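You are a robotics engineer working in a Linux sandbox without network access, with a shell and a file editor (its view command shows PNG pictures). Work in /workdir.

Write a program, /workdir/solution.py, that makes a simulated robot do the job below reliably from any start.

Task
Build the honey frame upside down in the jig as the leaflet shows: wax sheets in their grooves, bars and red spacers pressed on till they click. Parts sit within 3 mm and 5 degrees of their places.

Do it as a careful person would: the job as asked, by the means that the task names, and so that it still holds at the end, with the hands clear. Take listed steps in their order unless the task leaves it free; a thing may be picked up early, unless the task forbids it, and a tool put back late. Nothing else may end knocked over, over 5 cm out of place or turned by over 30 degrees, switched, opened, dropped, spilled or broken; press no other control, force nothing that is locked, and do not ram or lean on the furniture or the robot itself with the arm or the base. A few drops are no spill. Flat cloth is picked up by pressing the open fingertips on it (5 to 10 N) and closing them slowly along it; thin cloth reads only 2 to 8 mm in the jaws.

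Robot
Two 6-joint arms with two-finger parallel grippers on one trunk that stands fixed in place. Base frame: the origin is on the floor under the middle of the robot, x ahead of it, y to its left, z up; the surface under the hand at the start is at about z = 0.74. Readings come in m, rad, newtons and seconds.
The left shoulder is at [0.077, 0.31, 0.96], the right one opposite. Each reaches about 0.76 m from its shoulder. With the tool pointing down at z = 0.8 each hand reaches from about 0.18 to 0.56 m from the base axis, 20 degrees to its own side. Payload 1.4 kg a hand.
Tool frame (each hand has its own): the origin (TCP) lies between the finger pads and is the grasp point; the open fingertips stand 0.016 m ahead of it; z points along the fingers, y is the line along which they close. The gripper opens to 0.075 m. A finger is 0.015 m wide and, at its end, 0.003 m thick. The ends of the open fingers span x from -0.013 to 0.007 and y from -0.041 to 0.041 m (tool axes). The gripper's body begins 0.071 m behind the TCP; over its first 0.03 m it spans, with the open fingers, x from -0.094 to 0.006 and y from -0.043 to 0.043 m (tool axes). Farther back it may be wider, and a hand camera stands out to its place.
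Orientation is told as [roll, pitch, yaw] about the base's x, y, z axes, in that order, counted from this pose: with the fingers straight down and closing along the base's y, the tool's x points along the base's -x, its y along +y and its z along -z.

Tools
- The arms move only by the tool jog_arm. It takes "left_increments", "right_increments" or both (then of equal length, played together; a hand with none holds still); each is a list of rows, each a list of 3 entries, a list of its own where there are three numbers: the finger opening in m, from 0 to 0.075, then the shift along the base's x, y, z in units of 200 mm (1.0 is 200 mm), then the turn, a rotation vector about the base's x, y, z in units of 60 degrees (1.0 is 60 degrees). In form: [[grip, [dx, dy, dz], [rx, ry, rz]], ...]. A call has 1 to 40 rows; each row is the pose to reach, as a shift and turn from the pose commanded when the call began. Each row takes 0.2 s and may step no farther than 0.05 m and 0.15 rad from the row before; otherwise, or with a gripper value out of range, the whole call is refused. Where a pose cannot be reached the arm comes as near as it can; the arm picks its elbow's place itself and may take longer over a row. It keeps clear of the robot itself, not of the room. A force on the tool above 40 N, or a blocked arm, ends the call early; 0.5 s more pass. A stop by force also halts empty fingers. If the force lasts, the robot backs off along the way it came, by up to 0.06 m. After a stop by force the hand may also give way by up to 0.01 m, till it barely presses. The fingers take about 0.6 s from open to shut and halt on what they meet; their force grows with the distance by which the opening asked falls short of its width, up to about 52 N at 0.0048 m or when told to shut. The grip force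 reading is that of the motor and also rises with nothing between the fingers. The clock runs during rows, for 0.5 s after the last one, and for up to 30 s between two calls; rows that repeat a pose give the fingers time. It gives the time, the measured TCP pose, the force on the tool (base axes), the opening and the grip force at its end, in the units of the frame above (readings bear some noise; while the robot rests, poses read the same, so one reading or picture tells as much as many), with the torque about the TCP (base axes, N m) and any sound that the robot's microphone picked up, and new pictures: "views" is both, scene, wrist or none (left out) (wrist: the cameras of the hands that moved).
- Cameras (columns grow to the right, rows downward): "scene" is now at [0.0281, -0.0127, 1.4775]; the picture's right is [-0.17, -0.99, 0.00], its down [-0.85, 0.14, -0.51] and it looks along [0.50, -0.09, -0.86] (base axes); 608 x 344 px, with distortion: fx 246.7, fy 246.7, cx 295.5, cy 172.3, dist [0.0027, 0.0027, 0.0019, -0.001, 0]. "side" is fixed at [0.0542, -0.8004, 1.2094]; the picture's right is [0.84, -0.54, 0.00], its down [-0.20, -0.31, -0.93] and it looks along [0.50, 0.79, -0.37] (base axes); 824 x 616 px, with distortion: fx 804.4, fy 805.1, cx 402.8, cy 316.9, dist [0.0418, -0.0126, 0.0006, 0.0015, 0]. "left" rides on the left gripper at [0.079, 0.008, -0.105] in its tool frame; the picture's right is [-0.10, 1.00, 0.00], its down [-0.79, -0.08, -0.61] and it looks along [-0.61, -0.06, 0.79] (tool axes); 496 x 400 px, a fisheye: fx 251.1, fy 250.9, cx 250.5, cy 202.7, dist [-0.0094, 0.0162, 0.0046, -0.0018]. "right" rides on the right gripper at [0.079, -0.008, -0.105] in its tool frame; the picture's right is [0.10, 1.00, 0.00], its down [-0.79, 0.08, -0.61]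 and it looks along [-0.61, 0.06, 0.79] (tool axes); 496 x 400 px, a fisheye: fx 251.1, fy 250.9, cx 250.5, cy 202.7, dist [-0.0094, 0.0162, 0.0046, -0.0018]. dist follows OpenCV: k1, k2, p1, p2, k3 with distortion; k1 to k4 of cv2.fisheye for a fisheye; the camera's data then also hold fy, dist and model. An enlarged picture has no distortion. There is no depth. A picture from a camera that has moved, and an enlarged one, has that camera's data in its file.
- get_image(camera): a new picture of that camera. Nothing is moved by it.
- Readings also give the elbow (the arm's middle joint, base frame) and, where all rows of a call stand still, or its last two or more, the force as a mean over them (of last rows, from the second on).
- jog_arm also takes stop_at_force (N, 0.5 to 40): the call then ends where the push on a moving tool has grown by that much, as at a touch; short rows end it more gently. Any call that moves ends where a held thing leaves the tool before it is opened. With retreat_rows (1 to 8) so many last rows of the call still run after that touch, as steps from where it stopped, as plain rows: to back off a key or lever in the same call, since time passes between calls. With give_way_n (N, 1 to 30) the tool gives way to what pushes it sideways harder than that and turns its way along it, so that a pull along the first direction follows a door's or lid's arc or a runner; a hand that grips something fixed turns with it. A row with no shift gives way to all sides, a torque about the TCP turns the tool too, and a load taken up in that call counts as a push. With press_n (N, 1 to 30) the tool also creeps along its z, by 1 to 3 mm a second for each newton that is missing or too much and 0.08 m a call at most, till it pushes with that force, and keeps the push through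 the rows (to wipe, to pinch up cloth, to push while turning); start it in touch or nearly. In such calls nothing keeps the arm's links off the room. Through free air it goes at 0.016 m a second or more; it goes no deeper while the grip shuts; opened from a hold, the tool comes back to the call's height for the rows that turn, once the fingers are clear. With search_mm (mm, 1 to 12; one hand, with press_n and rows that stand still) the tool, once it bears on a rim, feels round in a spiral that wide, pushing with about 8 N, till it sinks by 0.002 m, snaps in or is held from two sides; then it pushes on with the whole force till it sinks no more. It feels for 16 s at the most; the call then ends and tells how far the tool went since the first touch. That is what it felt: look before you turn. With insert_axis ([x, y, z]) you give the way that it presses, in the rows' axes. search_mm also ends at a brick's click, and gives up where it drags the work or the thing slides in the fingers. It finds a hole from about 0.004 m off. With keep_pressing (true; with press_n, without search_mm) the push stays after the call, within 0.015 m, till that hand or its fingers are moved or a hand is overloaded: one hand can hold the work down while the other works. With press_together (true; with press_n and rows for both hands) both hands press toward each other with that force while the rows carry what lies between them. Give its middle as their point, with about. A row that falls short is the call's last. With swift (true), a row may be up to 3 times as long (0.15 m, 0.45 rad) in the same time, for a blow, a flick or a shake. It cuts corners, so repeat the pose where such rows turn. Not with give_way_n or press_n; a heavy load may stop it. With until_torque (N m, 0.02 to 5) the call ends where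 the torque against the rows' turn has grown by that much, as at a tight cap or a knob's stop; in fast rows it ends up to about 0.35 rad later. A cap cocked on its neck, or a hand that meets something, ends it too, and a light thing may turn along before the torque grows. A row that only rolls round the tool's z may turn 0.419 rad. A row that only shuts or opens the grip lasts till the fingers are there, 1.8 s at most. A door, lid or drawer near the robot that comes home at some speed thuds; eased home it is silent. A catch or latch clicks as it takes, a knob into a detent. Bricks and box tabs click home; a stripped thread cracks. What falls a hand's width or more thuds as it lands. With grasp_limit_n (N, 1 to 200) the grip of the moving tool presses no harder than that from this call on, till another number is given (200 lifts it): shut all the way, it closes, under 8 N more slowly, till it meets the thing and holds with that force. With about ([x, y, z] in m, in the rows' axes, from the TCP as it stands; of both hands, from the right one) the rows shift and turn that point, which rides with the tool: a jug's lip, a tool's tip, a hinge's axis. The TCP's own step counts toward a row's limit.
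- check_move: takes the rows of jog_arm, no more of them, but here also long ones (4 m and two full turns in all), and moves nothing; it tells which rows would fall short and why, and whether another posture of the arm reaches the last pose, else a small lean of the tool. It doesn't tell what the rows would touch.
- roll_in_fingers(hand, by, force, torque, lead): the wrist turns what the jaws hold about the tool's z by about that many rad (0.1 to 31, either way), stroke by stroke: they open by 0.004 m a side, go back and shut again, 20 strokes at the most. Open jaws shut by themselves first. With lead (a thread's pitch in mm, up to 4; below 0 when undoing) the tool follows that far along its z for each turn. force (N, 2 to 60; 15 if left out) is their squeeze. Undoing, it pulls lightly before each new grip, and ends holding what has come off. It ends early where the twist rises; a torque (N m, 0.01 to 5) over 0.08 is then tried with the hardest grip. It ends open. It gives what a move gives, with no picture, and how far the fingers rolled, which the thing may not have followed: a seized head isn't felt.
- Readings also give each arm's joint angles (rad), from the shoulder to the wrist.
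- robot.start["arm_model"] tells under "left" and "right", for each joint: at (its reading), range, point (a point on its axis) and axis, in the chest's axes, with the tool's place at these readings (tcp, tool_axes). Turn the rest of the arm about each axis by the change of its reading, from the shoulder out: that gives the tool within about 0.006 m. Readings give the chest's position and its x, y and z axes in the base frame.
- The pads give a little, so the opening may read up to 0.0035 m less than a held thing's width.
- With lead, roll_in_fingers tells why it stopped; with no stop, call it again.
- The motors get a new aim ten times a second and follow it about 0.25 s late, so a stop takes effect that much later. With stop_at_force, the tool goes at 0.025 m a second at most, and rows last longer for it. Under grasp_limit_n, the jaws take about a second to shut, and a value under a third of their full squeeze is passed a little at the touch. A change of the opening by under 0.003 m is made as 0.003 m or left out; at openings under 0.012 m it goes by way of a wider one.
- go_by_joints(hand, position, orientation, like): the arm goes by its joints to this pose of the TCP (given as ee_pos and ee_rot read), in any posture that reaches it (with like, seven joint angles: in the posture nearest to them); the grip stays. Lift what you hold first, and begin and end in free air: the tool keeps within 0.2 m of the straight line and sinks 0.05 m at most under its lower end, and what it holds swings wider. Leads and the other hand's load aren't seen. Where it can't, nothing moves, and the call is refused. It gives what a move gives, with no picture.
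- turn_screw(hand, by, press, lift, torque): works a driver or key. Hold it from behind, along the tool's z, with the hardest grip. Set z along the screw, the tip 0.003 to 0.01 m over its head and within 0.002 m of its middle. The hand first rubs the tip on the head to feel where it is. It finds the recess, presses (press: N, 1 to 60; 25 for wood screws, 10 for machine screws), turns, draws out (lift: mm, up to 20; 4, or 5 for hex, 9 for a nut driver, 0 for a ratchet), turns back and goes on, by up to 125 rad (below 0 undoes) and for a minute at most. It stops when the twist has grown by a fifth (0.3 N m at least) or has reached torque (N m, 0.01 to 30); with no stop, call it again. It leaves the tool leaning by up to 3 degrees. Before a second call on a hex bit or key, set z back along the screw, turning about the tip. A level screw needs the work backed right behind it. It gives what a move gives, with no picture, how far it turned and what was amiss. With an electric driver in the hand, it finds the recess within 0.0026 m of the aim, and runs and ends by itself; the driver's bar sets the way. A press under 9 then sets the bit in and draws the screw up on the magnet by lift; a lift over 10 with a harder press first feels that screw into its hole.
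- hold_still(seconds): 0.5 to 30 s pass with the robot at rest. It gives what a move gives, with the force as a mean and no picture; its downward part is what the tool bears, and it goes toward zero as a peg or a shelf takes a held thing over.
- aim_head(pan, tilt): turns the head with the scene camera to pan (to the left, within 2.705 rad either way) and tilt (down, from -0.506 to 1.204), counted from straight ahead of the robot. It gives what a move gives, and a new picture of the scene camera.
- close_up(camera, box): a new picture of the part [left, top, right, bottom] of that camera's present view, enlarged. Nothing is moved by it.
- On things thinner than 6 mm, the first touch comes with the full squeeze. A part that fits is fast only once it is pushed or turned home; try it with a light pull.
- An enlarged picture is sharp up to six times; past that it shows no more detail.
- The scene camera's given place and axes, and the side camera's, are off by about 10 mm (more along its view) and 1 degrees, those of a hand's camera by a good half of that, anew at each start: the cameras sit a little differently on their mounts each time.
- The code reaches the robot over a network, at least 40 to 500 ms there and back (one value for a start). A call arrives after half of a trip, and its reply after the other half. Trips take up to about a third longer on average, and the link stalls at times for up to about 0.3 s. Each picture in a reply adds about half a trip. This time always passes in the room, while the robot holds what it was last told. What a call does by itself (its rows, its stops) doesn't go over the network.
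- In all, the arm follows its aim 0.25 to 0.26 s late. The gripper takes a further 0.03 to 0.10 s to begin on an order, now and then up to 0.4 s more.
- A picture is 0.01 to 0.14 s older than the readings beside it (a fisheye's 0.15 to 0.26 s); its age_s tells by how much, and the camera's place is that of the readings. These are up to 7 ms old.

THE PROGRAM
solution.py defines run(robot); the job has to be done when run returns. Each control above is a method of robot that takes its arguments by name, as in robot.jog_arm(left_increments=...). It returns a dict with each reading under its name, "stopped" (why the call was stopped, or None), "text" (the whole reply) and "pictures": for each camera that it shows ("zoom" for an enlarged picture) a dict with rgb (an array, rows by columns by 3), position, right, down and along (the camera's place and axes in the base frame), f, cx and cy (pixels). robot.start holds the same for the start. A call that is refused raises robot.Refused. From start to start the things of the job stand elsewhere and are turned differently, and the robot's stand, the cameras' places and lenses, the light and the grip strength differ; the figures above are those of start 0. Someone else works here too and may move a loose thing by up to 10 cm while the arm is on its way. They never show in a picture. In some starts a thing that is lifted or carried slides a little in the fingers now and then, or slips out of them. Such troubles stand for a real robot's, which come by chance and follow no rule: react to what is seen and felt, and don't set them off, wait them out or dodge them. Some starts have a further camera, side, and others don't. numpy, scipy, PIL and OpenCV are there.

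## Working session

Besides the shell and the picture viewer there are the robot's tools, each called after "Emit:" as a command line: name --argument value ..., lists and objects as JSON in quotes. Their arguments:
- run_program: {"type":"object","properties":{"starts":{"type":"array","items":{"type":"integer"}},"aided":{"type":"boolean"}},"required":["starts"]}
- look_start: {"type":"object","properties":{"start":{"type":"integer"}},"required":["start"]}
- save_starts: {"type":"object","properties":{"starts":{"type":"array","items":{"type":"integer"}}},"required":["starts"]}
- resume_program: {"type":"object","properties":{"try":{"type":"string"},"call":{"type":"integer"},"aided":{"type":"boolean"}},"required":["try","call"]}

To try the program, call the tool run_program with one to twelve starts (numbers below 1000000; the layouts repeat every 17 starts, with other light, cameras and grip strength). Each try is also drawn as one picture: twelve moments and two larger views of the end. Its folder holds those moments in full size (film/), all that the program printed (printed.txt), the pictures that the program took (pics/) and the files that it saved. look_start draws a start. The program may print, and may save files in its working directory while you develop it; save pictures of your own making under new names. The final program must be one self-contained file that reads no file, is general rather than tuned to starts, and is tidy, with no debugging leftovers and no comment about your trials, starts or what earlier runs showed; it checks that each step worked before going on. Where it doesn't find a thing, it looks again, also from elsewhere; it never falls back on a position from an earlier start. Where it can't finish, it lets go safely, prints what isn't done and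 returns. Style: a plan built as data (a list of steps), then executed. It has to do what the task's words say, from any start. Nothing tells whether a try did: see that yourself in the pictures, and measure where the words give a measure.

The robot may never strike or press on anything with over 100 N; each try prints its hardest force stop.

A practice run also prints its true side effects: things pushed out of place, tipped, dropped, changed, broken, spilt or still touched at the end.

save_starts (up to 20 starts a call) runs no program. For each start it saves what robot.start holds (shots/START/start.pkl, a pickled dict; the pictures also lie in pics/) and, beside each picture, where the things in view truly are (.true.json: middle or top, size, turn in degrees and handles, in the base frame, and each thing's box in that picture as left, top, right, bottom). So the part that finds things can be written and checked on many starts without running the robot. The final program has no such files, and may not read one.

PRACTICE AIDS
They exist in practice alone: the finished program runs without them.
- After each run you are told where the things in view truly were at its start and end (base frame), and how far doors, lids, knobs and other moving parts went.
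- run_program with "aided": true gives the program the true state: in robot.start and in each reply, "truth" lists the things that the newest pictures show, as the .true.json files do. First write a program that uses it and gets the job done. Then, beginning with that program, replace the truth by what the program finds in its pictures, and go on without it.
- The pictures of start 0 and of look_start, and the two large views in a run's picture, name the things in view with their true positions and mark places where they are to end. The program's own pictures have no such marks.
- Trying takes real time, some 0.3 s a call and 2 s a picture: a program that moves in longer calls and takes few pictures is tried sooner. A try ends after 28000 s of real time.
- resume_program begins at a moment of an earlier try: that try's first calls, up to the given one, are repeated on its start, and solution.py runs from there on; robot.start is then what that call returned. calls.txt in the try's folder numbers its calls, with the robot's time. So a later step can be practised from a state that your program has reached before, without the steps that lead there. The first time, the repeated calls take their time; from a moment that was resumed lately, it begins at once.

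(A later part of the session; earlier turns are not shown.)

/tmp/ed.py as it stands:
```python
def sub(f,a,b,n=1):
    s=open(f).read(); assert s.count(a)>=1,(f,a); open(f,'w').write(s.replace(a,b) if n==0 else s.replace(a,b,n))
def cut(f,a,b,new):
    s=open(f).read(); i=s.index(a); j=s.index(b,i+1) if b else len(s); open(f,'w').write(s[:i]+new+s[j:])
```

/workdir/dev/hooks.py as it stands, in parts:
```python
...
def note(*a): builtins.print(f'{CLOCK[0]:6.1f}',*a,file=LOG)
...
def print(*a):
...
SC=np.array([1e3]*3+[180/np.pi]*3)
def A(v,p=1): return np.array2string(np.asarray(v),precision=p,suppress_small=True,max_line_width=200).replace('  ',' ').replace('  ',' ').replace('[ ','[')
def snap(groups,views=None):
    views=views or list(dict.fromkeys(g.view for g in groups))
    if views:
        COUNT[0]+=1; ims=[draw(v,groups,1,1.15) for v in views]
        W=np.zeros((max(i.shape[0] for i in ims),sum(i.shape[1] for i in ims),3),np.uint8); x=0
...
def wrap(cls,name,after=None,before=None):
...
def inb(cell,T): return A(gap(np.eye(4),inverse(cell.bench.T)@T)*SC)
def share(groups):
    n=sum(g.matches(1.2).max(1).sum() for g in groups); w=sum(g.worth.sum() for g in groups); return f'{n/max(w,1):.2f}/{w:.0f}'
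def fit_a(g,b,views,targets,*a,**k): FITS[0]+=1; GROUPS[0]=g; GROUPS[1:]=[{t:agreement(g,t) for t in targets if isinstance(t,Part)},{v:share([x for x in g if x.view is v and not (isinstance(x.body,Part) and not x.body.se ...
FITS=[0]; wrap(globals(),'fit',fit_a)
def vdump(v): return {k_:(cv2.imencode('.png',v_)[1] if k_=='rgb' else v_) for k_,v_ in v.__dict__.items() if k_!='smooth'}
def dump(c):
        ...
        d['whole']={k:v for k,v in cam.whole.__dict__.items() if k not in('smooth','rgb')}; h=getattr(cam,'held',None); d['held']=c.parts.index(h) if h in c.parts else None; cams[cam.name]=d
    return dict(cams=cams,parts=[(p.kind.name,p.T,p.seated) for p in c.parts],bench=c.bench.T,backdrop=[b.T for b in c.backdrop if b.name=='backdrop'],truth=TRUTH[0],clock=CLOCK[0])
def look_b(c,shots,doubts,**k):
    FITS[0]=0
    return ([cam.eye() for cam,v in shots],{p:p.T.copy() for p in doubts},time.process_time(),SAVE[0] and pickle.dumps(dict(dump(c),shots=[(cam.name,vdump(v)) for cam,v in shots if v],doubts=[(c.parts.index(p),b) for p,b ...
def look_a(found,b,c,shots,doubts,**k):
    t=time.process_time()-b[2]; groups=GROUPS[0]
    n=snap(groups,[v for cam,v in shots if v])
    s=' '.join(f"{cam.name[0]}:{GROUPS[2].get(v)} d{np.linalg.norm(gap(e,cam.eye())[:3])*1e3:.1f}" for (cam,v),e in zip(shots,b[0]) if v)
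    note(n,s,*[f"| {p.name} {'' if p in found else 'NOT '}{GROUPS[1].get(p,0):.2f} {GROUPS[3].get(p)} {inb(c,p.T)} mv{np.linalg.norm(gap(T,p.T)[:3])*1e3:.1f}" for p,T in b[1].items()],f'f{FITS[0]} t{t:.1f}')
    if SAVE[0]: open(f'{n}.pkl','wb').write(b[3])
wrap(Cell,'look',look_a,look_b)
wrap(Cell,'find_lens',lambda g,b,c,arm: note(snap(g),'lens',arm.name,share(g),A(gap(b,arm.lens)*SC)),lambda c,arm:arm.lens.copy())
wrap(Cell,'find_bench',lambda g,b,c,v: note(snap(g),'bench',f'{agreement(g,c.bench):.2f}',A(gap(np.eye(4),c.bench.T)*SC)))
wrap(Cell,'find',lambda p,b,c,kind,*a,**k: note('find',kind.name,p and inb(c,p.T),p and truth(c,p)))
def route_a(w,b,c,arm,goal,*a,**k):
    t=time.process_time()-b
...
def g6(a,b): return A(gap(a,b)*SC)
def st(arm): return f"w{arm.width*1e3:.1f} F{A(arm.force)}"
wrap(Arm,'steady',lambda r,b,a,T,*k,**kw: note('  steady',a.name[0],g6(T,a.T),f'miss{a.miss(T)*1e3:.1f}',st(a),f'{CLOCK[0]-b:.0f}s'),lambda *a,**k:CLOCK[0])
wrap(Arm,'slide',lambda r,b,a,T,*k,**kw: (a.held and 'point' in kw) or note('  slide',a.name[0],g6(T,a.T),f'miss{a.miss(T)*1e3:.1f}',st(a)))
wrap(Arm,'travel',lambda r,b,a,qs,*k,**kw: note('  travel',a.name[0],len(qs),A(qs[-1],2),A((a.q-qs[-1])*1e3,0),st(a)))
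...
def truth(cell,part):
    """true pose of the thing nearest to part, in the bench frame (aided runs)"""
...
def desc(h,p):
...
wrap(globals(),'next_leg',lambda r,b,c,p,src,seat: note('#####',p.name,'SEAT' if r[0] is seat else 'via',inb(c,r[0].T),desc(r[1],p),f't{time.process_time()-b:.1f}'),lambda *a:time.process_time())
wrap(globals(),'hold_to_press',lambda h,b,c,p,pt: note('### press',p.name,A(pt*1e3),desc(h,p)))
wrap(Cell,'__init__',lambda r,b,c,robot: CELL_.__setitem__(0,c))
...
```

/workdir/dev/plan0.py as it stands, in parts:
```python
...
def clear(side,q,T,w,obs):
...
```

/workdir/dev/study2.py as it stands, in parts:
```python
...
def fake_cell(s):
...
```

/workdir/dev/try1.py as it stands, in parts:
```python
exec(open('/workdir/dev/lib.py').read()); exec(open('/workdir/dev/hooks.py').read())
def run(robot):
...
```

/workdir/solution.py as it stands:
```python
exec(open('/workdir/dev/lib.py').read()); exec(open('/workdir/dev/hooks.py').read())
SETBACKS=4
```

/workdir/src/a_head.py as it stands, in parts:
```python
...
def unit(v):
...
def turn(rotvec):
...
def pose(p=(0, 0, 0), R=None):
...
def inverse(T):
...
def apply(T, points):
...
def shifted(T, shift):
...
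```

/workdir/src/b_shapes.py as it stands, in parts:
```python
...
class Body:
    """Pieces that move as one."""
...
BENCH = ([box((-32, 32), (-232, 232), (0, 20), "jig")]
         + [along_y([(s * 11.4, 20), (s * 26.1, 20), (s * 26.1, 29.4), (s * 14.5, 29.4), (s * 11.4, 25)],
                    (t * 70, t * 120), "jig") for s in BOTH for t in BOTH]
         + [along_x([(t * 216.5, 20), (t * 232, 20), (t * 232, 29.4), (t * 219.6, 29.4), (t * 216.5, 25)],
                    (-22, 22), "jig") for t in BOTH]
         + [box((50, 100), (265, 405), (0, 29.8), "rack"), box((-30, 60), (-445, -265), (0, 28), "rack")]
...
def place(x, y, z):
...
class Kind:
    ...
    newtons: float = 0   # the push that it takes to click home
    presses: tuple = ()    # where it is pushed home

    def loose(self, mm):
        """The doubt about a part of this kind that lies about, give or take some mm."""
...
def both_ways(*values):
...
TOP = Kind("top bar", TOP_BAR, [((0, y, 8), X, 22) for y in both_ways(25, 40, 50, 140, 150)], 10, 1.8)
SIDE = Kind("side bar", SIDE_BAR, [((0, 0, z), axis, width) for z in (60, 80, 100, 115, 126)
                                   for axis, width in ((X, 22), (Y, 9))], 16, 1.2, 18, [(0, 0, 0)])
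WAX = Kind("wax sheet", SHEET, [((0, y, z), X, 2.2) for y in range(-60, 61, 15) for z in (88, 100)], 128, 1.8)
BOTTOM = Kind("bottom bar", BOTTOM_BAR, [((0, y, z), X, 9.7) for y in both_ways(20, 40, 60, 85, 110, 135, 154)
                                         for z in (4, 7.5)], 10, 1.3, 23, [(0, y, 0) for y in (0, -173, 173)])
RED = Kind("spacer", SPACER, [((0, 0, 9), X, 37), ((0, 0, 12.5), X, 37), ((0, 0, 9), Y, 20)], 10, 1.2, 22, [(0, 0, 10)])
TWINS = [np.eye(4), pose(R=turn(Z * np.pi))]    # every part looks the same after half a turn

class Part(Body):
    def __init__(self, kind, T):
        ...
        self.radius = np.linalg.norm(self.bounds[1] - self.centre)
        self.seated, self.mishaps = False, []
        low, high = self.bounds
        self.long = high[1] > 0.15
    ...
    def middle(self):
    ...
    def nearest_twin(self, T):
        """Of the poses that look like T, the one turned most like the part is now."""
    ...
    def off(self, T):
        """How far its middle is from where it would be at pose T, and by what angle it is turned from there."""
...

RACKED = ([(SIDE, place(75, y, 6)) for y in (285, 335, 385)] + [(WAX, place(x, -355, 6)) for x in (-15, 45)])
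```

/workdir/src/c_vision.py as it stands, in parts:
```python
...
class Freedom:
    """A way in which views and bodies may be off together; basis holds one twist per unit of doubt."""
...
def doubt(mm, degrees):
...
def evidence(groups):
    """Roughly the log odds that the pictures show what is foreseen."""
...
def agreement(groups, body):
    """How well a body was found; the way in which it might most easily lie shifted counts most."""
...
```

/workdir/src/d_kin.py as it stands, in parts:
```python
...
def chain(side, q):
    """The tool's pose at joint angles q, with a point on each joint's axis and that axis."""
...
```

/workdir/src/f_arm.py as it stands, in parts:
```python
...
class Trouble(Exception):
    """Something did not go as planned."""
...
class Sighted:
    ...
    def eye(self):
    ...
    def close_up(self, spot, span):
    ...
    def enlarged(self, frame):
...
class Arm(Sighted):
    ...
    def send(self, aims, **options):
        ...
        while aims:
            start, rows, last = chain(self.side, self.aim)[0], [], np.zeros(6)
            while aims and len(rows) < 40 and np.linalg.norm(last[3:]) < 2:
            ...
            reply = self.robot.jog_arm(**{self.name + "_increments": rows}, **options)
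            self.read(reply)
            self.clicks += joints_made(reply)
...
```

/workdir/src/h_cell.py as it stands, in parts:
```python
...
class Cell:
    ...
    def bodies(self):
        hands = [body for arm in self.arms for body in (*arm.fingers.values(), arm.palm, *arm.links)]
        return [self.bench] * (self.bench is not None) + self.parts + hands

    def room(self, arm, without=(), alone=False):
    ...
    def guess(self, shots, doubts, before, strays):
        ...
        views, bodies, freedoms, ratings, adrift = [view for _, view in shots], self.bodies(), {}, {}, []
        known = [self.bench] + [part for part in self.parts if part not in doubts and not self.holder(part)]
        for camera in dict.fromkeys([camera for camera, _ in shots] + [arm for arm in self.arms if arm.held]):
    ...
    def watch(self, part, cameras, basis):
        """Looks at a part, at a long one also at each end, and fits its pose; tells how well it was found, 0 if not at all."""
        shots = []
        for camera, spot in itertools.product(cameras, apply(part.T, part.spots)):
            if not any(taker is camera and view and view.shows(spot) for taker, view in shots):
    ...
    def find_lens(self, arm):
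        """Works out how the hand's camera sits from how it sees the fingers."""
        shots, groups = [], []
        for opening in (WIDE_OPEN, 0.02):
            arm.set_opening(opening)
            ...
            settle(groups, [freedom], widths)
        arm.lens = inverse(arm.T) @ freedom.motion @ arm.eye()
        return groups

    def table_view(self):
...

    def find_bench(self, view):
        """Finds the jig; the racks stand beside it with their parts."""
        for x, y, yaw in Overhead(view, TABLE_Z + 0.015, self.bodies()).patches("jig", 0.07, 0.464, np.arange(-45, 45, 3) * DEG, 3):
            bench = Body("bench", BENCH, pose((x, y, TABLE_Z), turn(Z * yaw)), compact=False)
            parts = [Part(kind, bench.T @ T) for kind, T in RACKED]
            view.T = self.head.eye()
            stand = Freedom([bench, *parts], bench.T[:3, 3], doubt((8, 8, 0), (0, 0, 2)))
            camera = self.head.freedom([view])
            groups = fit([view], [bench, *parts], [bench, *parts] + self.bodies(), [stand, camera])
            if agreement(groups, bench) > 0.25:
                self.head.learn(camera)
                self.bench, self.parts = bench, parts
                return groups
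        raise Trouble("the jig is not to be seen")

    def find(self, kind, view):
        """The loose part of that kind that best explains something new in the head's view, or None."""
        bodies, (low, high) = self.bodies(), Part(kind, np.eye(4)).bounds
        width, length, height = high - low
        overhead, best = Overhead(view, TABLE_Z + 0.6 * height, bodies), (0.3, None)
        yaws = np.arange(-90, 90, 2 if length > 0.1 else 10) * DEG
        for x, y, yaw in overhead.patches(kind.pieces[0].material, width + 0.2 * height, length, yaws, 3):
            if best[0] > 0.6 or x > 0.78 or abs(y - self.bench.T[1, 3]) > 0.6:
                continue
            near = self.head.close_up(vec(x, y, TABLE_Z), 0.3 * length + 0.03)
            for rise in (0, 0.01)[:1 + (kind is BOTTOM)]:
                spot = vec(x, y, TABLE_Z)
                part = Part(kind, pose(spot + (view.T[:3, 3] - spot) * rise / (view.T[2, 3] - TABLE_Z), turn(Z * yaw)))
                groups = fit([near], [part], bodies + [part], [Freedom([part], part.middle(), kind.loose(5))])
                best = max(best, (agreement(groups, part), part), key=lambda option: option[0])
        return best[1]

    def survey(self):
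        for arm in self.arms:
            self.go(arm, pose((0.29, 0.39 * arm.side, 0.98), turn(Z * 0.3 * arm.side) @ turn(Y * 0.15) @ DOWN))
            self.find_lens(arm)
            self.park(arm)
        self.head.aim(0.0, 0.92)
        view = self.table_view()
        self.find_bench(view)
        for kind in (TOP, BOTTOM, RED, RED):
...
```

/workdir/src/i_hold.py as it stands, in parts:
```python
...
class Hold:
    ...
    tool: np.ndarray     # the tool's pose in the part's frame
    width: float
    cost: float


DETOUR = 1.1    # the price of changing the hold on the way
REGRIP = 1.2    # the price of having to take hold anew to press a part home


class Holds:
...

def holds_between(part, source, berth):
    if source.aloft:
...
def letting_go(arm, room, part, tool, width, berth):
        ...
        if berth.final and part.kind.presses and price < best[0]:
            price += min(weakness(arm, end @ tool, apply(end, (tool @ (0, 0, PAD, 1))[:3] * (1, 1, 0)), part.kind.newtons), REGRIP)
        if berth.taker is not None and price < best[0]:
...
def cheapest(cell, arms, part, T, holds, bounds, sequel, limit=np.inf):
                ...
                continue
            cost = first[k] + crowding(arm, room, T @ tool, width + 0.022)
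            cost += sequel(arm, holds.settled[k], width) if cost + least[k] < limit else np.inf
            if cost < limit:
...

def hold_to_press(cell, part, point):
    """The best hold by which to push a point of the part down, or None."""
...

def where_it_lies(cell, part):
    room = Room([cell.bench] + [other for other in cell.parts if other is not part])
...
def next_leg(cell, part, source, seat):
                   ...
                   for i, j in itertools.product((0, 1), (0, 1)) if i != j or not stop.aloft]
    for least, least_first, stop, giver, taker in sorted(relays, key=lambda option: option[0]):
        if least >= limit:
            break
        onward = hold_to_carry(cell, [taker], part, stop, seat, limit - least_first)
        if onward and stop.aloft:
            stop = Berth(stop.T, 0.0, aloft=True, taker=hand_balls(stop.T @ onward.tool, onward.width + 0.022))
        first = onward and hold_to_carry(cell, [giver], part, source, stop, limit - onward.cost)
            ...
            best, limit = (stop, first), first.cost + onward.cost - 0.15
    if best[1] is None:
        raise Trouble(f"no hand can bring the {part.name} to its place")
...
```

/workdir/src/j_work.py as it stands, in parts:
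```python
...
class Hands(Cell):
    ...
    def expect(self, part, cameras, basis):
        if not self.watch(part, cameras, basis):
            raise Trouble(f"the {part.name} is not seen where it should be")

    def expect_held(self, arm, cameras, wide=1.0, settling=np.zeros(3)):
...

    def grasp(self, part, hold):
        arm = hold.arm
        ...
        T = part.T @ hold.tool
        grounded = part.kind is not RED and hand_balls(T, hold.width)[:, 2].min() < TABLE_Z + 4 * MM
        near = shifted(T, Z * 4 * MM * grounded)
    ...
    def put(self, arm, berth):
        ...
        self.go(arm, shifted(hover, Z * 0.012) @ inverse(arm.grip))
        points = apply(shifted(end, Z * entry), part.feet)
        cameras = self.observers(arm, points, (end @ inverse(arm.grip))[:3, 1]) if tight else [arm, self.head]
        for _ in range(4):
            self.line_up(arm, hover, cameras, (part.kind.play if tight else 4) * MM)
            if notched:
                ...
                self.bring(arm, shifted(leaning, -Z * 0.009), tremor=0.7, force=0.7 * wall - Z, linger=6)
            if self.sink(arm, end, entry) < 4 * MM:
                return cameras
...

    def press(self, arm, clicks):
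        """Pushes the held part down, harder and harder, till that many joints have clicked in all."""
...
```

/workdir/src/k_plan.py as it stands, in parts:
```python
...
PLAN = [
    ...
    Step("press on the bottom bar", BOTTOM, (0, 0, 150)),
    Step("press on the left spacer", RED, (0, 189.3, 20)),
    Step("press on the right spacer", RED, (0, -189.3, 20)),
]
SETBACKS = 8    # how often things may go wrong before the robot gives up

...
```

```bash
cd /workdir && cp -r src /tmp/src_bak_1500 && cat > /tmp/e1.py <<'EOF'
import sys; sys.path.insert(0,'/tmp')
from ed import *
# ---- shapes
f='src/b_shapes.py'
sub(f,'''        self.seated, self.mishaps = False, []
''','''        self.lost = self.snapped = self.seated = False
        self.source, self.tried = None, []    # where it was last taken, and each arm that went for it with its tool's pose
''')
sub(f,'''    presses: tuple = ()    # where it is pushed home
''','''    presses: tuple = ()    # where it is held to push it home
    pokes: tuple = ()      # where the shut fingertips may push it home
''')
sub(f,'''10, 1.2, 22, [(0, 0, 10)])''','''10, 1.2, 22,
           [(0, 0, 10)], [(0, 0, 14.8)])''')
sub(f,'''

RACKED =''','''
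    def near(self, T, mm):
        distance, angle = self.off(T)
        return distance < mm * MM and angle < (2 + 0.7 * mm) * DEG


RACKED =''')
# ---- arm
f='src/f_arm.py'
cut(f,'''            start, rows, last = chain(self.side, self.aim)[0]''','''            self.read(reply)''','''            start, aim, rows, last = chain(self.side, self.aim)[0], self.aim, [], np.zeros(6)
            while aims and len(rows) < 40 and np.linalg.norm(last[3:]) < 2:
                step = gap(start, chain(self.side, aims[0])[0])
                if np.linalg.norm((step - last)[:3]) > 0.048 or np.linalg.norm((step - last)[3:]) > 0.145:
                    aims.insert(0, (aim + aims[0]) / 2)
                    continue
                rows.append([float(self.opening), (step[:3] / 0.2).tolist(), (step[3:] / (60 * DEG)).tolist()])
                aim, last = aims.pop(0), step
            reply = self.robot.jog_arm(**{self.name + "_increments": rows}, **options)
            self.aim = aim
''')
# ---- cell
f='src/h_cell.py'
sub(f,'''        return [self.bench] * (self.bench is not None) + self.parts + hands
''','''        return [self.bench] * (self.bench is not None) + [part for part in self.parts if not part.lost] + hands
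''')
sub(f,'''if part not in doubts and not self.holder(part)]''','''if not (part in doubts or part.lost or self.holder(part))]''')
cut(f,'''    def find_bench(self, view):''',None,'''    def find_bench(self, view):
        """Finds the jig, if the view shows it; the racks stand beside it with their parts."""
        for x, y, yaw in Overhead(view, TABLE_Z + 0.015, self.bodies()).patches("jig", 0.07, 0.464, np.arange(-45, 45, 3) * DEG, 3):
            bench = Body("bench", BENCH, pose((x, y, TABLE_Z), turn(Z * yaw)), compact=False)
            parts = [Part(kind, bench.T @ T) for kind, T in RACKED]
            view.T = self.head.eye()
            stand = Freedom([bench, *parts], bench.T[:3, 3], doubt((8, 8, 0), (0, 0, 2)))
            camera = self.head.freedom([view])
            groups = fit([view], [bench, *parts], [bench, *parts] + self.bodies(), [stand, camera])
            if agreement(groups, bench) > 0.25:
                self.head.learn(camera)
                self.bench, self.parts = bench, parts
                return True
        return False

    def sightings(self, part, view):
        """Poses in which the part would explain something new on the table."""
        width, length, height = part.bounds[1] - part.bounds[0]
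        overhead, yaws = Overhead(view, TABLE_Z + 0.6 * height, self.bodies()), np.arange(-90, 90, 2 if part.long else 10) * DEG
        for x, y, yaw in overhead.patches(part.pieces[0].material, width + 0.2 * height, length, yaws, 3):
            if x < 0.78 and abs(y - self.bench.T[1, 3]) < 0.6:
                spot = vec(x, y, TABLE_Z)
                ray = (view.T[:3, 3] - spot) / (view.T[2, 3] - TABLE_Z)
                yield [pose(spot + ray * rise, turn(Z * (yaw + more * DEG)))
                       for rise in (0, 0.01)[:1 + (part.kind is BOTTOM)] for more in (0, 60, 120)[:1 + 2 * (part.kind is RED)]]

    def find(self, part, camera, view, likely=()):
        """Looks for a part at the likely poses and at whatever is new in the camera's view; tells whether it is found."""
        lost, part.lost, options = part.lost, True, []
        bodies = self.bodies()
        for poses in itertools.chain([[T] for T in likely], self.sightings(part, view) if part.kind not in (SIDE, WAX) else ()):
            near = camera.close_up(apply(poses[0], part.centre), 0.3 * part.radius * 2 + 0.03)
            for trial in [Part(part.kind, T) for T in poses if near]:
                groups = fit([near], [trial], bodies + [trial], [Freedom([trial], trial.middle(), self.doubt_about(trial, 5))])
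                taken = any(other.kind is part.kind and not other.lost and trial.off(other.T)[0] < 0.012 for other in self.parts)
                if agreement(groups, trial) > 0.3 and not taken:
                    options.append((evidence(groups), agreement(groups, trial), trial.T))
            if any(rating > 0.6 for _, rating, _ in options):
                break
        if options:
            part.T = max(options, key=lambda option: option[0])[2]
        part.lost = lost and not options
        return bool(options)

    def outlooks(self, spot):
        """Views of the table, each with its camera: the head's, then the hands' from all round, beginning near the spot."""
        yield self.head, self.table_view()
        targets = [apply(self.bench.T, (x, y, 0)) for x in (-0.1, 0.14) for y in both_ways(0.12, 0.35)]
        for target in sorted(targets, key=lambda target: np.linalg.norm(target - spot)):
            arm = self.arms[int(target[1] < 0)]
            if self.look_from(arm, target, None, {}):
                yield arm, arm.enlarged((40, 10, 460, 350))

    def look_from(self, arm, spot, facing, doubts):
        """Takes a hand to where its camera has a good view of the spot, and looks; tells whether it got there."""
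        T = self.vantage(arm, [spot], 0.2, facing)
        if T is None:
            return False
        self.go(arm, T)
        self.look([(arm, arm.close_up(spot, 0.2))], doubts)
        return True

    def survey(self):
        """Finds the jig and the parts, and learns how the cameras and the arms are off."""
        for arm in self.arms:
            self.go(arm, pose((0.29, 0.39 * arm.side, 0.98), turn(Z * 0.3 * arm.side) @ turn(Y * 0.15) @ DOWN))
            self.find_lens(arm)
            self.park(arm)
        for pan, tilt in ((0, 0.92), (0.2, 0.8), (-0.2, 1.0)):
            self.head.aim(pan, tilt)
            view = self.table_view()
            if self.find_bench(view):
                break
        else:
            raise Trouble("the jig is not to be seen")
        for kind in (TOP, BOTTOM, RED, RED):
            part = Part(kind, shifted(self.bench.T, -Z))
            part.lost = True
            self.parts.append(part)
            self.find(part, self.head, view)
        self.table = Overhead(view, TABLE_Z, self.bodies())
        self.backdrop = self.table.backdrop() + [Body("wall", WALL, self.bench.T)]
        bars = [part for part in self.parts if part.long and not part.lost]
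        for arm in self.arms:
            for y, facing in ((0.05, None), (0.2, unit(vec(1, arm.side, -1)))):
                self.look_from(arm, apply(self.bench.T, (0.04, y * arm.side, 0.02)), facing, {bar: bar.kind.loose(2) for bar in bars})
            self.park(arm)
''')
sub(f,'''        shots, groups = [], []
''','''        shots = []
''')
sub(f,'''        arm.lens = inverse(arm.T) @ freedom.motion @ arm.eye()
        return groups
''','''        arm.lens = inverse(arm.T) @ freedom.motion @ arm.eye()
''')
# ---- holds
f='src/i_hold.py'
sub(f,'''    width: float
    cost: float

''','''    width: float         # 0 if the shut fingers only push on it
    cost: float


def gape(width):
    """How far the fingers are open as they go for a hold of that width."""
    return width + 0.022 if width else 0.0

''')
sub(f,'''def holds_between(''','''class Pokes:
    """Many ways to set the shut fingertips on a point of a part's top, in the form of Holds."""

    def __init__(self, point):
        self.tools = aimed(point, range(0, 360, 20), (5, 15, 25, 35), range(0, 360, 20), 0.0) @ place(-1.5, 0, -16)
        self.tools[:, 2, 3] += np.abs(self.tools[:, 2, :2]) @ vec(5.5, 2.8) * MM
        self.settled, self.widths, self.prices = self.tools, np.zeros(len(self.tools)), 1 + self.tools[:, 2, 2]


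def holds_between(''')
sub(f,'''            cost = first[k] + crowding(arm, room, T @ tool, width + 0.022)
''','''            cost = first[k] + crowding(arm, room, T @ tool, gape(width)) + REPEAT * sum(
                taker is arm and np.linalg.norm(gap(U, T @ tool) * (1, 1, 1, 0.05, 0.05, 0.05)) < 0.018 for taker, U in part.tried)
''')
sub(f,'''REGRIP = 1.2    # the price of having to take hold anew to press a part home
''','''REGRIP = 1.2    # the price of having to take hold anew to press a part home
REPEAT = 0.5    # the price of going for a part in a way that has been tried before
''')
cut(f,'''def hold_to_press(''','''def where_it_lies(''','''def hold_to_press(cell, part, point, poke):
    """The best way to push a point of the part down, holding it or with shut fingers, or None."""
    holds, seat = Pokes(point) if poke else Holds(part, part.T, skewed=False), Berth(part.T, 0.01, final=True)
    if not poke:
        holds.prices += 12 * np.linalg.norm((holds.pads - point)[:, :2], axis=1)
    return cheapest(cell, cell.arms, part, part.T, holds,
                    lambda arm: (tightness(arm, part.T @ holds.tools, seat), np.zeros(len(holds.tools))),
                    lambda arm, tool, width: 2 * weakness(arm, part.T @ tool, apply(part.T @ tool, Z * PAD), part.kind.newtons))


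''')
sub(f,'''apply(end, (tool @ (0, 0, PAD, 1))[:3] * (1, 1, 0))''','''apply(end @ tool, Z * PAD)''')
sub(f,'''onward.width + 0.022))''','''gape(onward.width)))''')
cut(f,'''    for least, least_first, stop, giver, taker in sorted''','''        onward = hold_to_carry''','''    for rank, (least, least_first, stop, giver, taker) in enumerate(sorted(relays, key=lambda option: option[0])):
        if least + (0.02 * rank if best[1] else 0) >= limit:
            break
''')
cut(f,'''    if best[1] is None:''',None,'''    if best[1] is None and source is None:
        return refuge(cell, part)
    if best[1] is None:
        raise Trouble(f"no hand can bring the {part.name} to its place")
    return best


def refuge(cell, part):
    """Where a part that is in the hand can best be left, with that hold: where it was taken, or on the table."""
    berths = [part.source] * (part.source is not None) + [stop for stop in stops_for(cell, part) if not stop.aloft]
    options = [(berth, hold_to_carry(cell, cell.arms, part, None, berth)) for berth in berths]
    if not any(hold for _, hold in options):
        raise Trouble(f"the {part.name} cannot be set down as it is held")
    return min(options, key=lambda option: option[1].cost if option[1] else np.inf)
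''')
# ---- work
f='src/j_work.py'
sub(f,'''        if not self.watch(part, cameras, basis):
            raise Trouble(f"the {part.name} is not seen where it should be")
''','''        """Looks at a part, which counts as lost if it is not there, and tells how well it was found."""
        rating = self.watch(part, cameras, basis)
        if not rating:
            part.lost = not (self.holder(part) or part.seated)
            raise Trouble(f"the {part.name} is not seen where it should be")
        return rating
''')
cut(f,'''    def grasp(self, part, hold):''','''        grounded = ''','''    def approach(self, part, hold):
        """Takes the hand to just before a hold by sight; gives the tool's pose in that hold."""
        arm = hold.arm
        part.tried.append((arm, part.T @ hold.tool))
        arm.opening = gape(hold.width)
        back = self.way_out(arm, part, part.T @ hold.tool)
        self.go(arm, shifted(part.T @ hold.tool, back))
        for mm in (3, 1, 1):
            if self.expect(part, [arm, self.head], self.doubt_about(part, mm)) < 0.45 and part.kind is RED and mm > 1:
                self.find(part, arm, arm.close_up(part.middle(), 0.1), [part.T])
            hover = shifted(part.T @ hold.tool, back)
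            miss = arm.miss(hover)
            if miss > 0.025 or np.linalg.norm(gap(arm.T, hover)[3:]) > 20 * DEG:
                raise Trouble(f"the {part.name} has been moved")
            if miss > 3 * MM:
                arm.steady(hover, 3 * MM, 2)
            if miss < 8 * MM:
                break
        return part.T @ hold.tool

    def grasp(self, part, hold):
        arm, T = hold.arm, self.approach(part, hold)
''')
sub(f,'''        points = apply(shifted(end, Z * entry), part.feet)
''','''        points = apply(shifted(end, Z * entry), part.feet)
        if part.long:    # the other hand looks at the half on its own side
            points = np.vstack([points[(points - points.mean(0))[:, 1] * arm.side < 0], points.mean(0)])
''')
sub(f,'''            if self.sink(arm, end, entry) < 4 * MM:''','''            if self.sink(arm, end, entry) < (4 if tight else 12) * MM:''')
cut(f,'''    def press(self, arm, clicks):''',None,'''    def press(self, arm, part, clicks):
        """Pushes down on the part, harder and harder, till that many joints have clicked in all."""
        T, point, before = arm.T, apply(arm.T, Z * PAD), self.clicks()
        most = min(arm.might(arm.q, point), part.kind.newtons + 8)
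        with contextlib.suppress(Blocked):
            for newtons, tremor in [(newtons, 0.4) for newtons in (7, *np.arange(13, most - 1.5, 4), most)] + [(most, 1.0)]:
                if self.clicks() < clicks:
                    arm.slide(T, 0.008, tremor, -Z * newtons, point, linger=3)
        part.snapped |= self.clicks() > before
        arm.slide(T, 0.008, point=point, linger=4)

    def press_again(self, part, seat, clicks):
        """Goes for a part at its seat anew, in one way after another, till that many joints have clicked in all."""
        for point, poke in [(point, True) for point in part.kind.pokes] + [(point, False) for point in part.kind.presses]:
            hold = self.clicks() < clicks and hold_to_press(self, part, vec(*point) * MM, poke)
            if hold and poke:
                arm, T = hold.arm, self.approach(part, hold)
                arm.slide(shifted(T, Z * 5 * MM), 0.03)
                arm.steady(shifted(T, Z * 5 * MM), 1.5 * MM)
                arm.slide(T, tremor=0.7, force=-2 * Z, linger=4)
                self.press(arm, part, clicks)
                arm.withdraw(self.way_out(arm, part, arm.T))
            elif hold:
                self.grasp(part, hold)
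                self.expect_held(hold.arm, [hold.arm, self.head], 0.5)
                self.sink(hold.arm, part.nearest_twin(seat.T), seat.entry)
                self.press(hold.arm, part, clicks)
                self.let_go(hold.arm)

    def clicks(self):
        return sum(arm.clicks for arm in self.arms)
''')
# ---- plan
f='src/k_plan.py'
sub(f,'173.75','173.5',0); sub(f,'189.3, 20)','190.3, 20.4)',0)
cut(f,'SETBACKS = 8',None,'''SETBACKS = 24    # how often things may go wrong before the robot gives up


class Builder(Hands):
    """Carries out the steps of a plan, checks each, and takes stock when something goes wrong."""

    def __init__(self, robot):
        super().__init__(robot)
        self.done, self.silent = {}, []    # the part of each step done; the steps that ended without their click

    def seat(self, step):
        return Berth(self.bench.T @ place(*step.seat), step.kind.entry * MM, final=True)

    def clicks_due(self, *more):
        return sum(bool(step.kind.presses) for step in [*self.done, *more])

    def choose(self, kind, seat):
        """The part to use: one in the hand or at the seat already, else the handiest; a lost one is looked for."""
        part = min((part for part in self.parts if part.kind is kind and not part.seated),
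                   key=lambda part: (not self.holder(part), part.off(seat.T)[0] > 0.03, part.lost,
                                     np.linalg.norm(part.middle() - seat.T[:3, 3] + X * 0.2)))
        if part.lost:
            likely = [part.T, seat.T] + [self.bench.T @ T for racked, T in RACKED if racked is kind]
            if not any(self.find(part, camera, view, likely) for camera, view in self.outlooks(part.middle())):
                raise Trouble(f"a {kind.name} is nowhere to be seen")
        return part

    def deliver(self, part, seat):
        """Takes the part to its seat, by way of the table or the other hand if need be; gives the cameras that look on."""
        for _ in range(4):
            source = None if self.holder(part) else where_it_lies(self, part)
            berth, hold = next_leg(self, part, source, seat)
            if source:
                self.grasp(part, hold)
                part.source = Berth(part.T, source.entry)
                self.lift(hold.arm, source.entry)
            if berth.aloft:
                self.hand_over(hold.arm, berth, seat)
                berth = seat
            cameras = self.put(self.holder(part), berth)
            if berth is seat:
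                return cameras
            self.let_go(hold.arm)
            part.T = part.nearest_twin(berth.T)
            self.expect(part, cameras, self.doubt_about(part, 3))
        raise Trouble(f"the {part.name} cannot be brought to its place")

    def carry_out(self, step):
        seat, cameras, clicks = self.seat(step), [self.head], self.clicks_due(step)
        part = self.choose(step.kind, seat)
        if not part.snapped and (step.kind.presses or self.holder(part) or not part.near(seat.T, 3)):
            cameras = self.deliver(part, seat)
            if step.kind.presses:
                self.press(self.holder(part), part, clicks)
        if self.holder(part):
            self.let_go(self.holder(part))
        part.T = part.nearest_twin(seat.T)
        self.expect(part, cameras, doubt(1.5, 1))
        if part.near(seat.T, 6):
            self.press_again(part, seat, clicks)
        if not part.near(seat.T, 6 if step.kind.presses else 3):
            part.snapped = False
            raise Trouble(f"the {part.name} does not sit in its place")
        if step.kind.presses and not part.snapped and self.silent.count(step) < 2:
            self.silent.append(step)
            raise Trouble(f"the {part.name} has not clicked")
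        if step.kind is not WAX:
            part.T = part.nearest_twin(seat.T)
        part.seated, self.done[step] = True, part
        print("done:", step.title)
        self.mend(part.middle())

    def mend(self, spot):
        """Presses home what has not clicked or was heard to come apart, beginning near the spot."""
        for step, part in sorted(self.done.items(), key=lambda made: (made[1].snapped, np.linalg.norm(made[1].middle() - spot))):
            if self.clicks() < self.clicks_due():
                self.press_again(part, self.seat(step), self.clicks_due())
                part.T = part.nearest_twin(self.seat(step).T) if part.kind.presses else part.T

    def clear_hands(self):
        """Notes what has left the fingers, and gets the empty hands out of the way."""
        for arm in self.arms:
            arm.set_opening(arm.opening)
            if arm.held and not arm.holding():
                part, arm.held = arm.held, None
                part.lost = not part.seated
                part.T = shifted(part.T, Z * (TABLE_Z - apply(part.T, part.rim)[:, 2].min()) * part.lost)
            if arm.held and (arm.held.seated or arm.held.snapped):
                self.let_go(arm)
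            if not arm.held and not self.parked(arm):
                if arm.clearance(self.room(arm, alone=True), arm.q) < 0.01:
                    self.let_go(arm)
                self.park(arm)

    def inspect(self):
        """Takes back the steps whose parts are seen to have left their places."""
        for step, part in list(self.done.items()):
            T = part.T
            if not self.watch(part, [self.head], doubt(1.5, 1)):
                self.find(part, self.head, self.table_view(), [T])
            if part.near(self.seat(step).T, 7):
                part.T = T
            else:
                part.seated = part.snapped = False
                del self.done[step]
                print("undone:", step.title)

    def stand_down(self):
        """Leaves what is still held where it is safe, and takes the hands away."""
        for arm in self.arms:
            with contextlib.suppress(Trouble):
                if arm.held and arm.holding():
                    self.put(arm, refuge(self, arm.held)[0])
            with contextlib.suppress(Trouble):
                if arm.held:
                    self.let_go(arm)
        with contextlib.suppress(Trouble):
            self.clear_hands()

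    def execute(self, plan):
        for _ in range(SETBACKS):
            try:
                if self.table is None:
                    self.survey()
                self.clear_hands()
                if not any(arm.held for arm in self.arms):
                    self.inspect()
                if len(self.done) == len(plan):
                    break
                for step in plan:
                    if step not in self.done:
                        self.carry_out(step)
            except (Trouble, self.robot.Refused) as trouble:
                print("setback:", trouble)
        self.stand_down()
        for step in plan:
            if step not in self.done:
                print("NOT DONE:", step.title)
        if self.clicks() < self.clicks_due():
            print(f"NOT DONE: {self.clicks_due() - self.clicks()} of the pressed parts did not click home")


def run(robot):
    Builder(robot).execute(PLAN)
''')
# ---- hooks
f='dev/hooks.py'
cut(f,'def fit_a(','def vdump','''def fit_a(g,b,views,targets,*a,**k): FITS[0]+=1; LASTFIT[0]=(g,views,targets)
LASTFIT=[None]; GUESSES=[]
FITS=[0]; wrap(globals(),'fit',fit_a)
def guess_a(r,b,c,*a):
    g,views,targets=LASTFIT[0]
    GUESSES.append((r.odds,g,{t:agreement(g,t) for t in targets if isinstance(t,Part)},{v:share([x for x in g if x.view is v and not (isinstance(x.body,Part) and not x.body.seated)]) for v in views},{t:share([x for x in g if x.body is t]) for t in targets},r.strays))
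wrap(Cell,'guess',guess_a)
''')
sub(f,"    FITS[0]=0\n","    FITS[0]=0; GUESSES.clear()\n")
sub(f,"    t=time.process_time()-b[2]; groups=GROUPS[0]\n","    t=time.process_time()-b[2]\n    if not GUESSES: return\n    GROUPS[:]=max(GUESSES,key=lambda g:g[0])[1:]; groups=GROUPS[0]\n")
sub(f,"f'f{FITS[0]} t{t:.1f}')","f'f{FITS[0]} t{t:.1f}',*[f'stray {k.name} {v}' for k,v in GROUPS[4].items()])")
cut(f,"wrap(Cell,'find_lens'","def route_a",'''wrap(Cell,'find_lens',lambda g,b,c,arm: note('lens',arm.name,A(gap(b,arm.lens)*SC)),lambda c,arm:arm.lens.copy())
wrap(Cell,'find_bench',lambda ok,b,c,v: note(snap(LASTFIT[0][0]),'bench',ok and f'{agreement(LASTFIT[0][0],c.bench):.2f}',ok and A(gap(np.eye(4),c.bench.T)*SC)))
wrap(Cell,'find',lambda ok,b,c,p,cam,view,*a,**k: note('find',p.name,cam.name,snap([],[view]) if b else '',ok and inb(c,p.T),ok and truth(c,p)),lambda c,*a:c.table is not None)
''')
sub(f,"parts=[(p.kind.name,p.T,p.seated) for p in c.parts]","parts=[(p.kind.name,p.T,p.seated) for p in c.parts],lost=[p.lost for p in c.parts]")
sub(f,"(a.held and 'point' in kw) or note('  slide',a.name[0],g6(T,a.T),f'miss{a.miss(T)*1e3:.1f}',st(a)))","(a.held and 'point' in kw) or note('  slide',a.name[0],g6(T,a.T),f'miss{a.miss(T)*1e3:.1f}',st(a),*([f'push {-k[2][2]:.0f}'] if len(k)>2 else [])))")
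sub(f,"lambda h,b,c,p,pt: note('### press',p.name,A(pt*1e3),desc(h,p))","lambda h,b,c,p,pt,poke: note('### press',p.name,A(pt*1e3),'poke'*poke,desc(h,p))")
EOF
python3 /tmp/e1.py && cat dev/rec.py dev/study2.py && python3 -c "
exec(open('/workdir/dev/lib.py').read())
import os; os.chdir('/tmp'); exec(open('/workdir/dev/hooks.py').read()); print('ok')"
```

```text
exec(open('/workdir/dev/lib.py').read())
KN={k.name:k for k in (TOP,SIDE,WAX,BOTTOM,RED)}
class _Fake: start=pickle.load(open('/workdir/shots/0/start.pkl','rb'))
class _Bare:
    def bare(s,p): return True
def vload(vd):
    v=View.__new__(View); v.__dict__.update(vd)
    if 'rgb' in vd: v.rgb=cv2.imdecode(v.rgb,1); v.smooth=cv2.GaussianBlur(v.rgb.astype(np.float32),(0,0),0.8)
    return v
def load(f):
    """cell, shots, doubts, raw"""
    d=pickle.load(open(f,'rb')); c=Builder(_Fake); c.bench=Body('bench',BENCH,d['bench'],False); c.table=_Bare()
    c.backdrop=[Body("backdrop",[box((0,100),(0,30),(-50,290),"unknown")],T) for T in d['backdrop']]+[Body('wall',WALL,c.bench.T)]
    for n,T,seated in d['parts']: p=Part(KN[n],T); p.seated=seated; c.parts.append(p)
    cams={x.name:x for x in [c.head]+c.arms}
    for n,cd in d['cams'].items():
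        cams[n].__dict__.update(cd); cams[n].whole=vload(cd['whole']); cams[n].held=None if cd['held'] is None else c.parts[cd['held']]
    for a in c.arms: a.arrange()
    for a in c.arms: a.__dict__.setdefault('sag',np.zeros(6))
    return c,[(cams[n],vload(vd)) for n,vd in d.get('shots',())],{c.parts[i]:b for i,b in d.get('doubts',())},d
exec(open('/workdir/dev/lib.py').read())
class Fake:
    def __init__(s,k): s.start=pickle.load(open(f'/workdir/shots/{k}/start.pkl','rb'))
class Bare:
    def bare(s,p): return True
KIND={'frame spacer':RED,'grooved top bar':TOP,'side bar':SIDE,'thin bottom bar':BOTTOM,'wax foundation sheet':WAX}
def fake_cell(s):
    c=Builder(Fake(s)); W=true_world(s); c.bench=Body('bench',BENCH,W[0].T,False); c.parts=[Part(KIND[b.name],b.T) for b in W[1:]]; c.backdrop=[Body('wall',WALL,c.bench.T)]; c.table=Bare()
    return c
def desc(h,p):
    if not h: return 'NONE'
    T=p.T@h.tool; return f"{h.arm.name[0]}{h.cost:.1f}@{(apply(h.tool,Z*.01)*1e3).round().astype(int).tolist()[1:]}w{h.width*1e3:.0f}t{np.degrees(np.arccos(-T[2,2])):.0f}k{np.degrees(np.arcsin(abs(T[2,1]))):.0f}".replace(', ',',').replace('k0','')
if __name__=='__main__':
  which=eval(sys.argv[1])
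  for s in map(int,sys.argv[2:]):
    c=fake_cell(s); out=[]; t=time.time()
    for i,step in enumerate(PLAN):
        seat=c.seat(step); p=c.choose(step.kind,seat); o=''; src=Berth(p.T,.025 if p.kind in(SIDE,WAX) else .01); B=None
        try:
          for _ in range(3*(i in which)):
            if src.aloft: B,h=seat,hold_to_carry(c,[c.other(h.arm)],p,src,seat)
            else: B,h=next_leg(c,p,src,seat)
            o+=desc(h,p); p.T=B.T; src=B
            if B is seat:
                o+='s%.2f'%max(slack(h.arm.joints(seat.T@tw@h.tool)) for tw in TWINS); break
            g=gap(np.eye(4),inverse(c.bench.T)@B.T); o+=f'>({g[0]*1e3:.0f},{g[1]*1e3:.0f},{np.degrees(g[5]):.0f}{",air%.0f"%np.degrees(np.arccos(B.T[2,2])) if B.aloft else ""})'
        except Trouble: o+='NONE'
        if o: out.append(o)
        p.T=seat.T; p.seated=True
    print(s,round(c.bench.T[1,3],2),' | '.join(out),f'{time.time()-t:.0f}s',flush=True)
0 ok
```

```bash
cd /workdir && cat > /tmp/e2.py <<'EOF'
import sys; sys.path.insert(0,'/tmp')
from ed import *
f='src/k_plan.py'
sub(f,'''            likely = [part.T, seat.T] + [self.bench.T @ T for racked, T in RACKED if racked is kind]
''','''            likely = ([part.T] + [shifted(seat.T, Z * rise) for rise in np.arange(0, seat.entry, 0.02)]
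                      + [self.bench.T @ T for racked, T in RACKED if racked is kind])
''')
cut(f,'''    def carry_out(self, step):''','''    def clear_hands(self):''','''    def carry_out(self, step):
        """Puts a part in its place and presses it home; its click tells that it sits, else it is checked by sight."""
        seat, cameras, clicks = self.seat(step), [self.head], self.clicks_due(step)
        part, pressed = self.choose(step.kind, seat), bool(step.kind.presses)
        if not part.snapped and (pressed or self.holder(part) or not part.near(seat.T, 3)):
            cameras = self.deliver(part, seat)
            if pressed:
                self.press(self.holder(part), part, clicks)
        if self.holder(part):
            self.let_go(self.holder(part))
        part.T = part.nearest_twin(seat.T)
        if not pressed or self.clicks() < clicks:
            self.expect(part, cameras, doubt(1.5, 1))
            if not part.near(seat.T, 6 if pressed else 3):
                part.snapped = False
                raise Trouble(f"the {part.name} does not sit in its place")
            self.press_again(part, seat, clicks)
        if pressed and not part.snapped and self.silent.count(step) < 2:
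            self.silent.append(step)
            raise Trouble(f"the {part.name} has not clicked")
        if step.kind is not WAX:
            part.T = part.nearest_twin(seat.T)
        part.seated, self.done[step] = True, part
        print("done:", step.title)
        self.mend(part.middle())

    def mend(self, spot):
        """Presses home what has not clicked or was heard to come apart, beginning near the spot."""
        for step, part in sorted(self.done.items(), key=lambda made: (made[1].snapped, np.linalg.norm(made[1].middle() - spot))):
            if step.kind.presses and self.clicks() < self.clicks_due():
                self.press_again(part, self.seat(step), self.clicks_due())
                part.T = part.nearest_twin(self.seat(step).T)

''')
sub(f,'''        """Takes back the steps whose parts are seen to have left their places."""
        for step, part in list(self.done.items()):
            T = part.T
''','''        """Takes back the steps whose parts are seen to have left their places; what is joined cannot have."""
        for step, part in list(self.done.items()):
            if part.snapped and self.clicks() >= self.clicks_due() or part.kind is TOP and self.clicks():
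                continue
            T = part.T
''')
sub(f,'''                if len(self.done) == len(plan):
                    break
''','''                if len(self.done) == len(plan):
                    self.mend(self.bench.T[:3, 3])
                    break
''')
EOF
python3 /tmp/e2.py && cat > /tmp/t1.py <<'EOF'
sys_argv=__import__('sys').argv
exec(open('/workdir/dev/study2.py').read().split("if __name__")[0])
for s in (11,1,0,5):
    c=fake_cell(s)
    for step in PLAN:
        seat=c.seat(step); p=c.choose(step.kind,seat); p.T=seat.T; p.seated=True
        if step.kind is RED:
            for poke in (True,False):
                t=time.time(); h=hold_to_press(c,p,vec(0,0,14.8 if poke else 10)*MM,poke)
                T=p.T@h.tool
                print(s,step.title,poke,desc(h,p),'might %.0f'%h.arm.might(h.arm.joints(T),apply(T,Z*PAD)),'%.1fs'%(time.time()-t))
EOF
python3 /tmp/t1.py; sed -i 's/SETBACKS=4/SETBACKS=7/' solution.py
```

```text
11 press on the left spacer True l0.8@[2,22]w0t15k10 might 28 0.6s
11 press on the left spacer False l2.6@[0,12]w37t50 might 21 0.1s
11 press on the right spacer True r0.6@[-2,22]w0t15k10 might 38 0.7s
11 press on the right spacer False r0.6@[0,12]w37t35 might 29 0.1s
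1 press on the left spacer True l0.7@[2,22]w0t15k10 might 30 0.6s
1 press on the left spacer False l1.4@[0,12]w37t50 might 24 0.1s
1 press on the right spacer True r0.6@[-2,22]w0t15k10 might 38 0.7s
1 press on the right spacer False r0.6@[0,12]w37t35 might 29 0.1s
0 press on the left spacer True l0.6@[2,22]w0t15k10 might 33 0.8s
0 press on the left spacer False l0.6@[0,12]w37t50 might 27 0.1s
0 press on the right spacer True r0.6@[-2,22]w0t15k10 might 36 0.7s
0 press on the right spacer False r0.6@[0,12]w37t35 might 28 0.1s
5 press on the left spacer True l0.6@[2,22]w0t15k10 might 37 0.7s
5 press on the left spacer False l0.6@[0,12]w37t35 might 29 0.1s
5 press on the right spacer True r0.7@[-2,22]w0t15k10 might 31 1.4s
5 press on the right spacer False r1.2@[0,12]w37t25 might 25 0.3s
```

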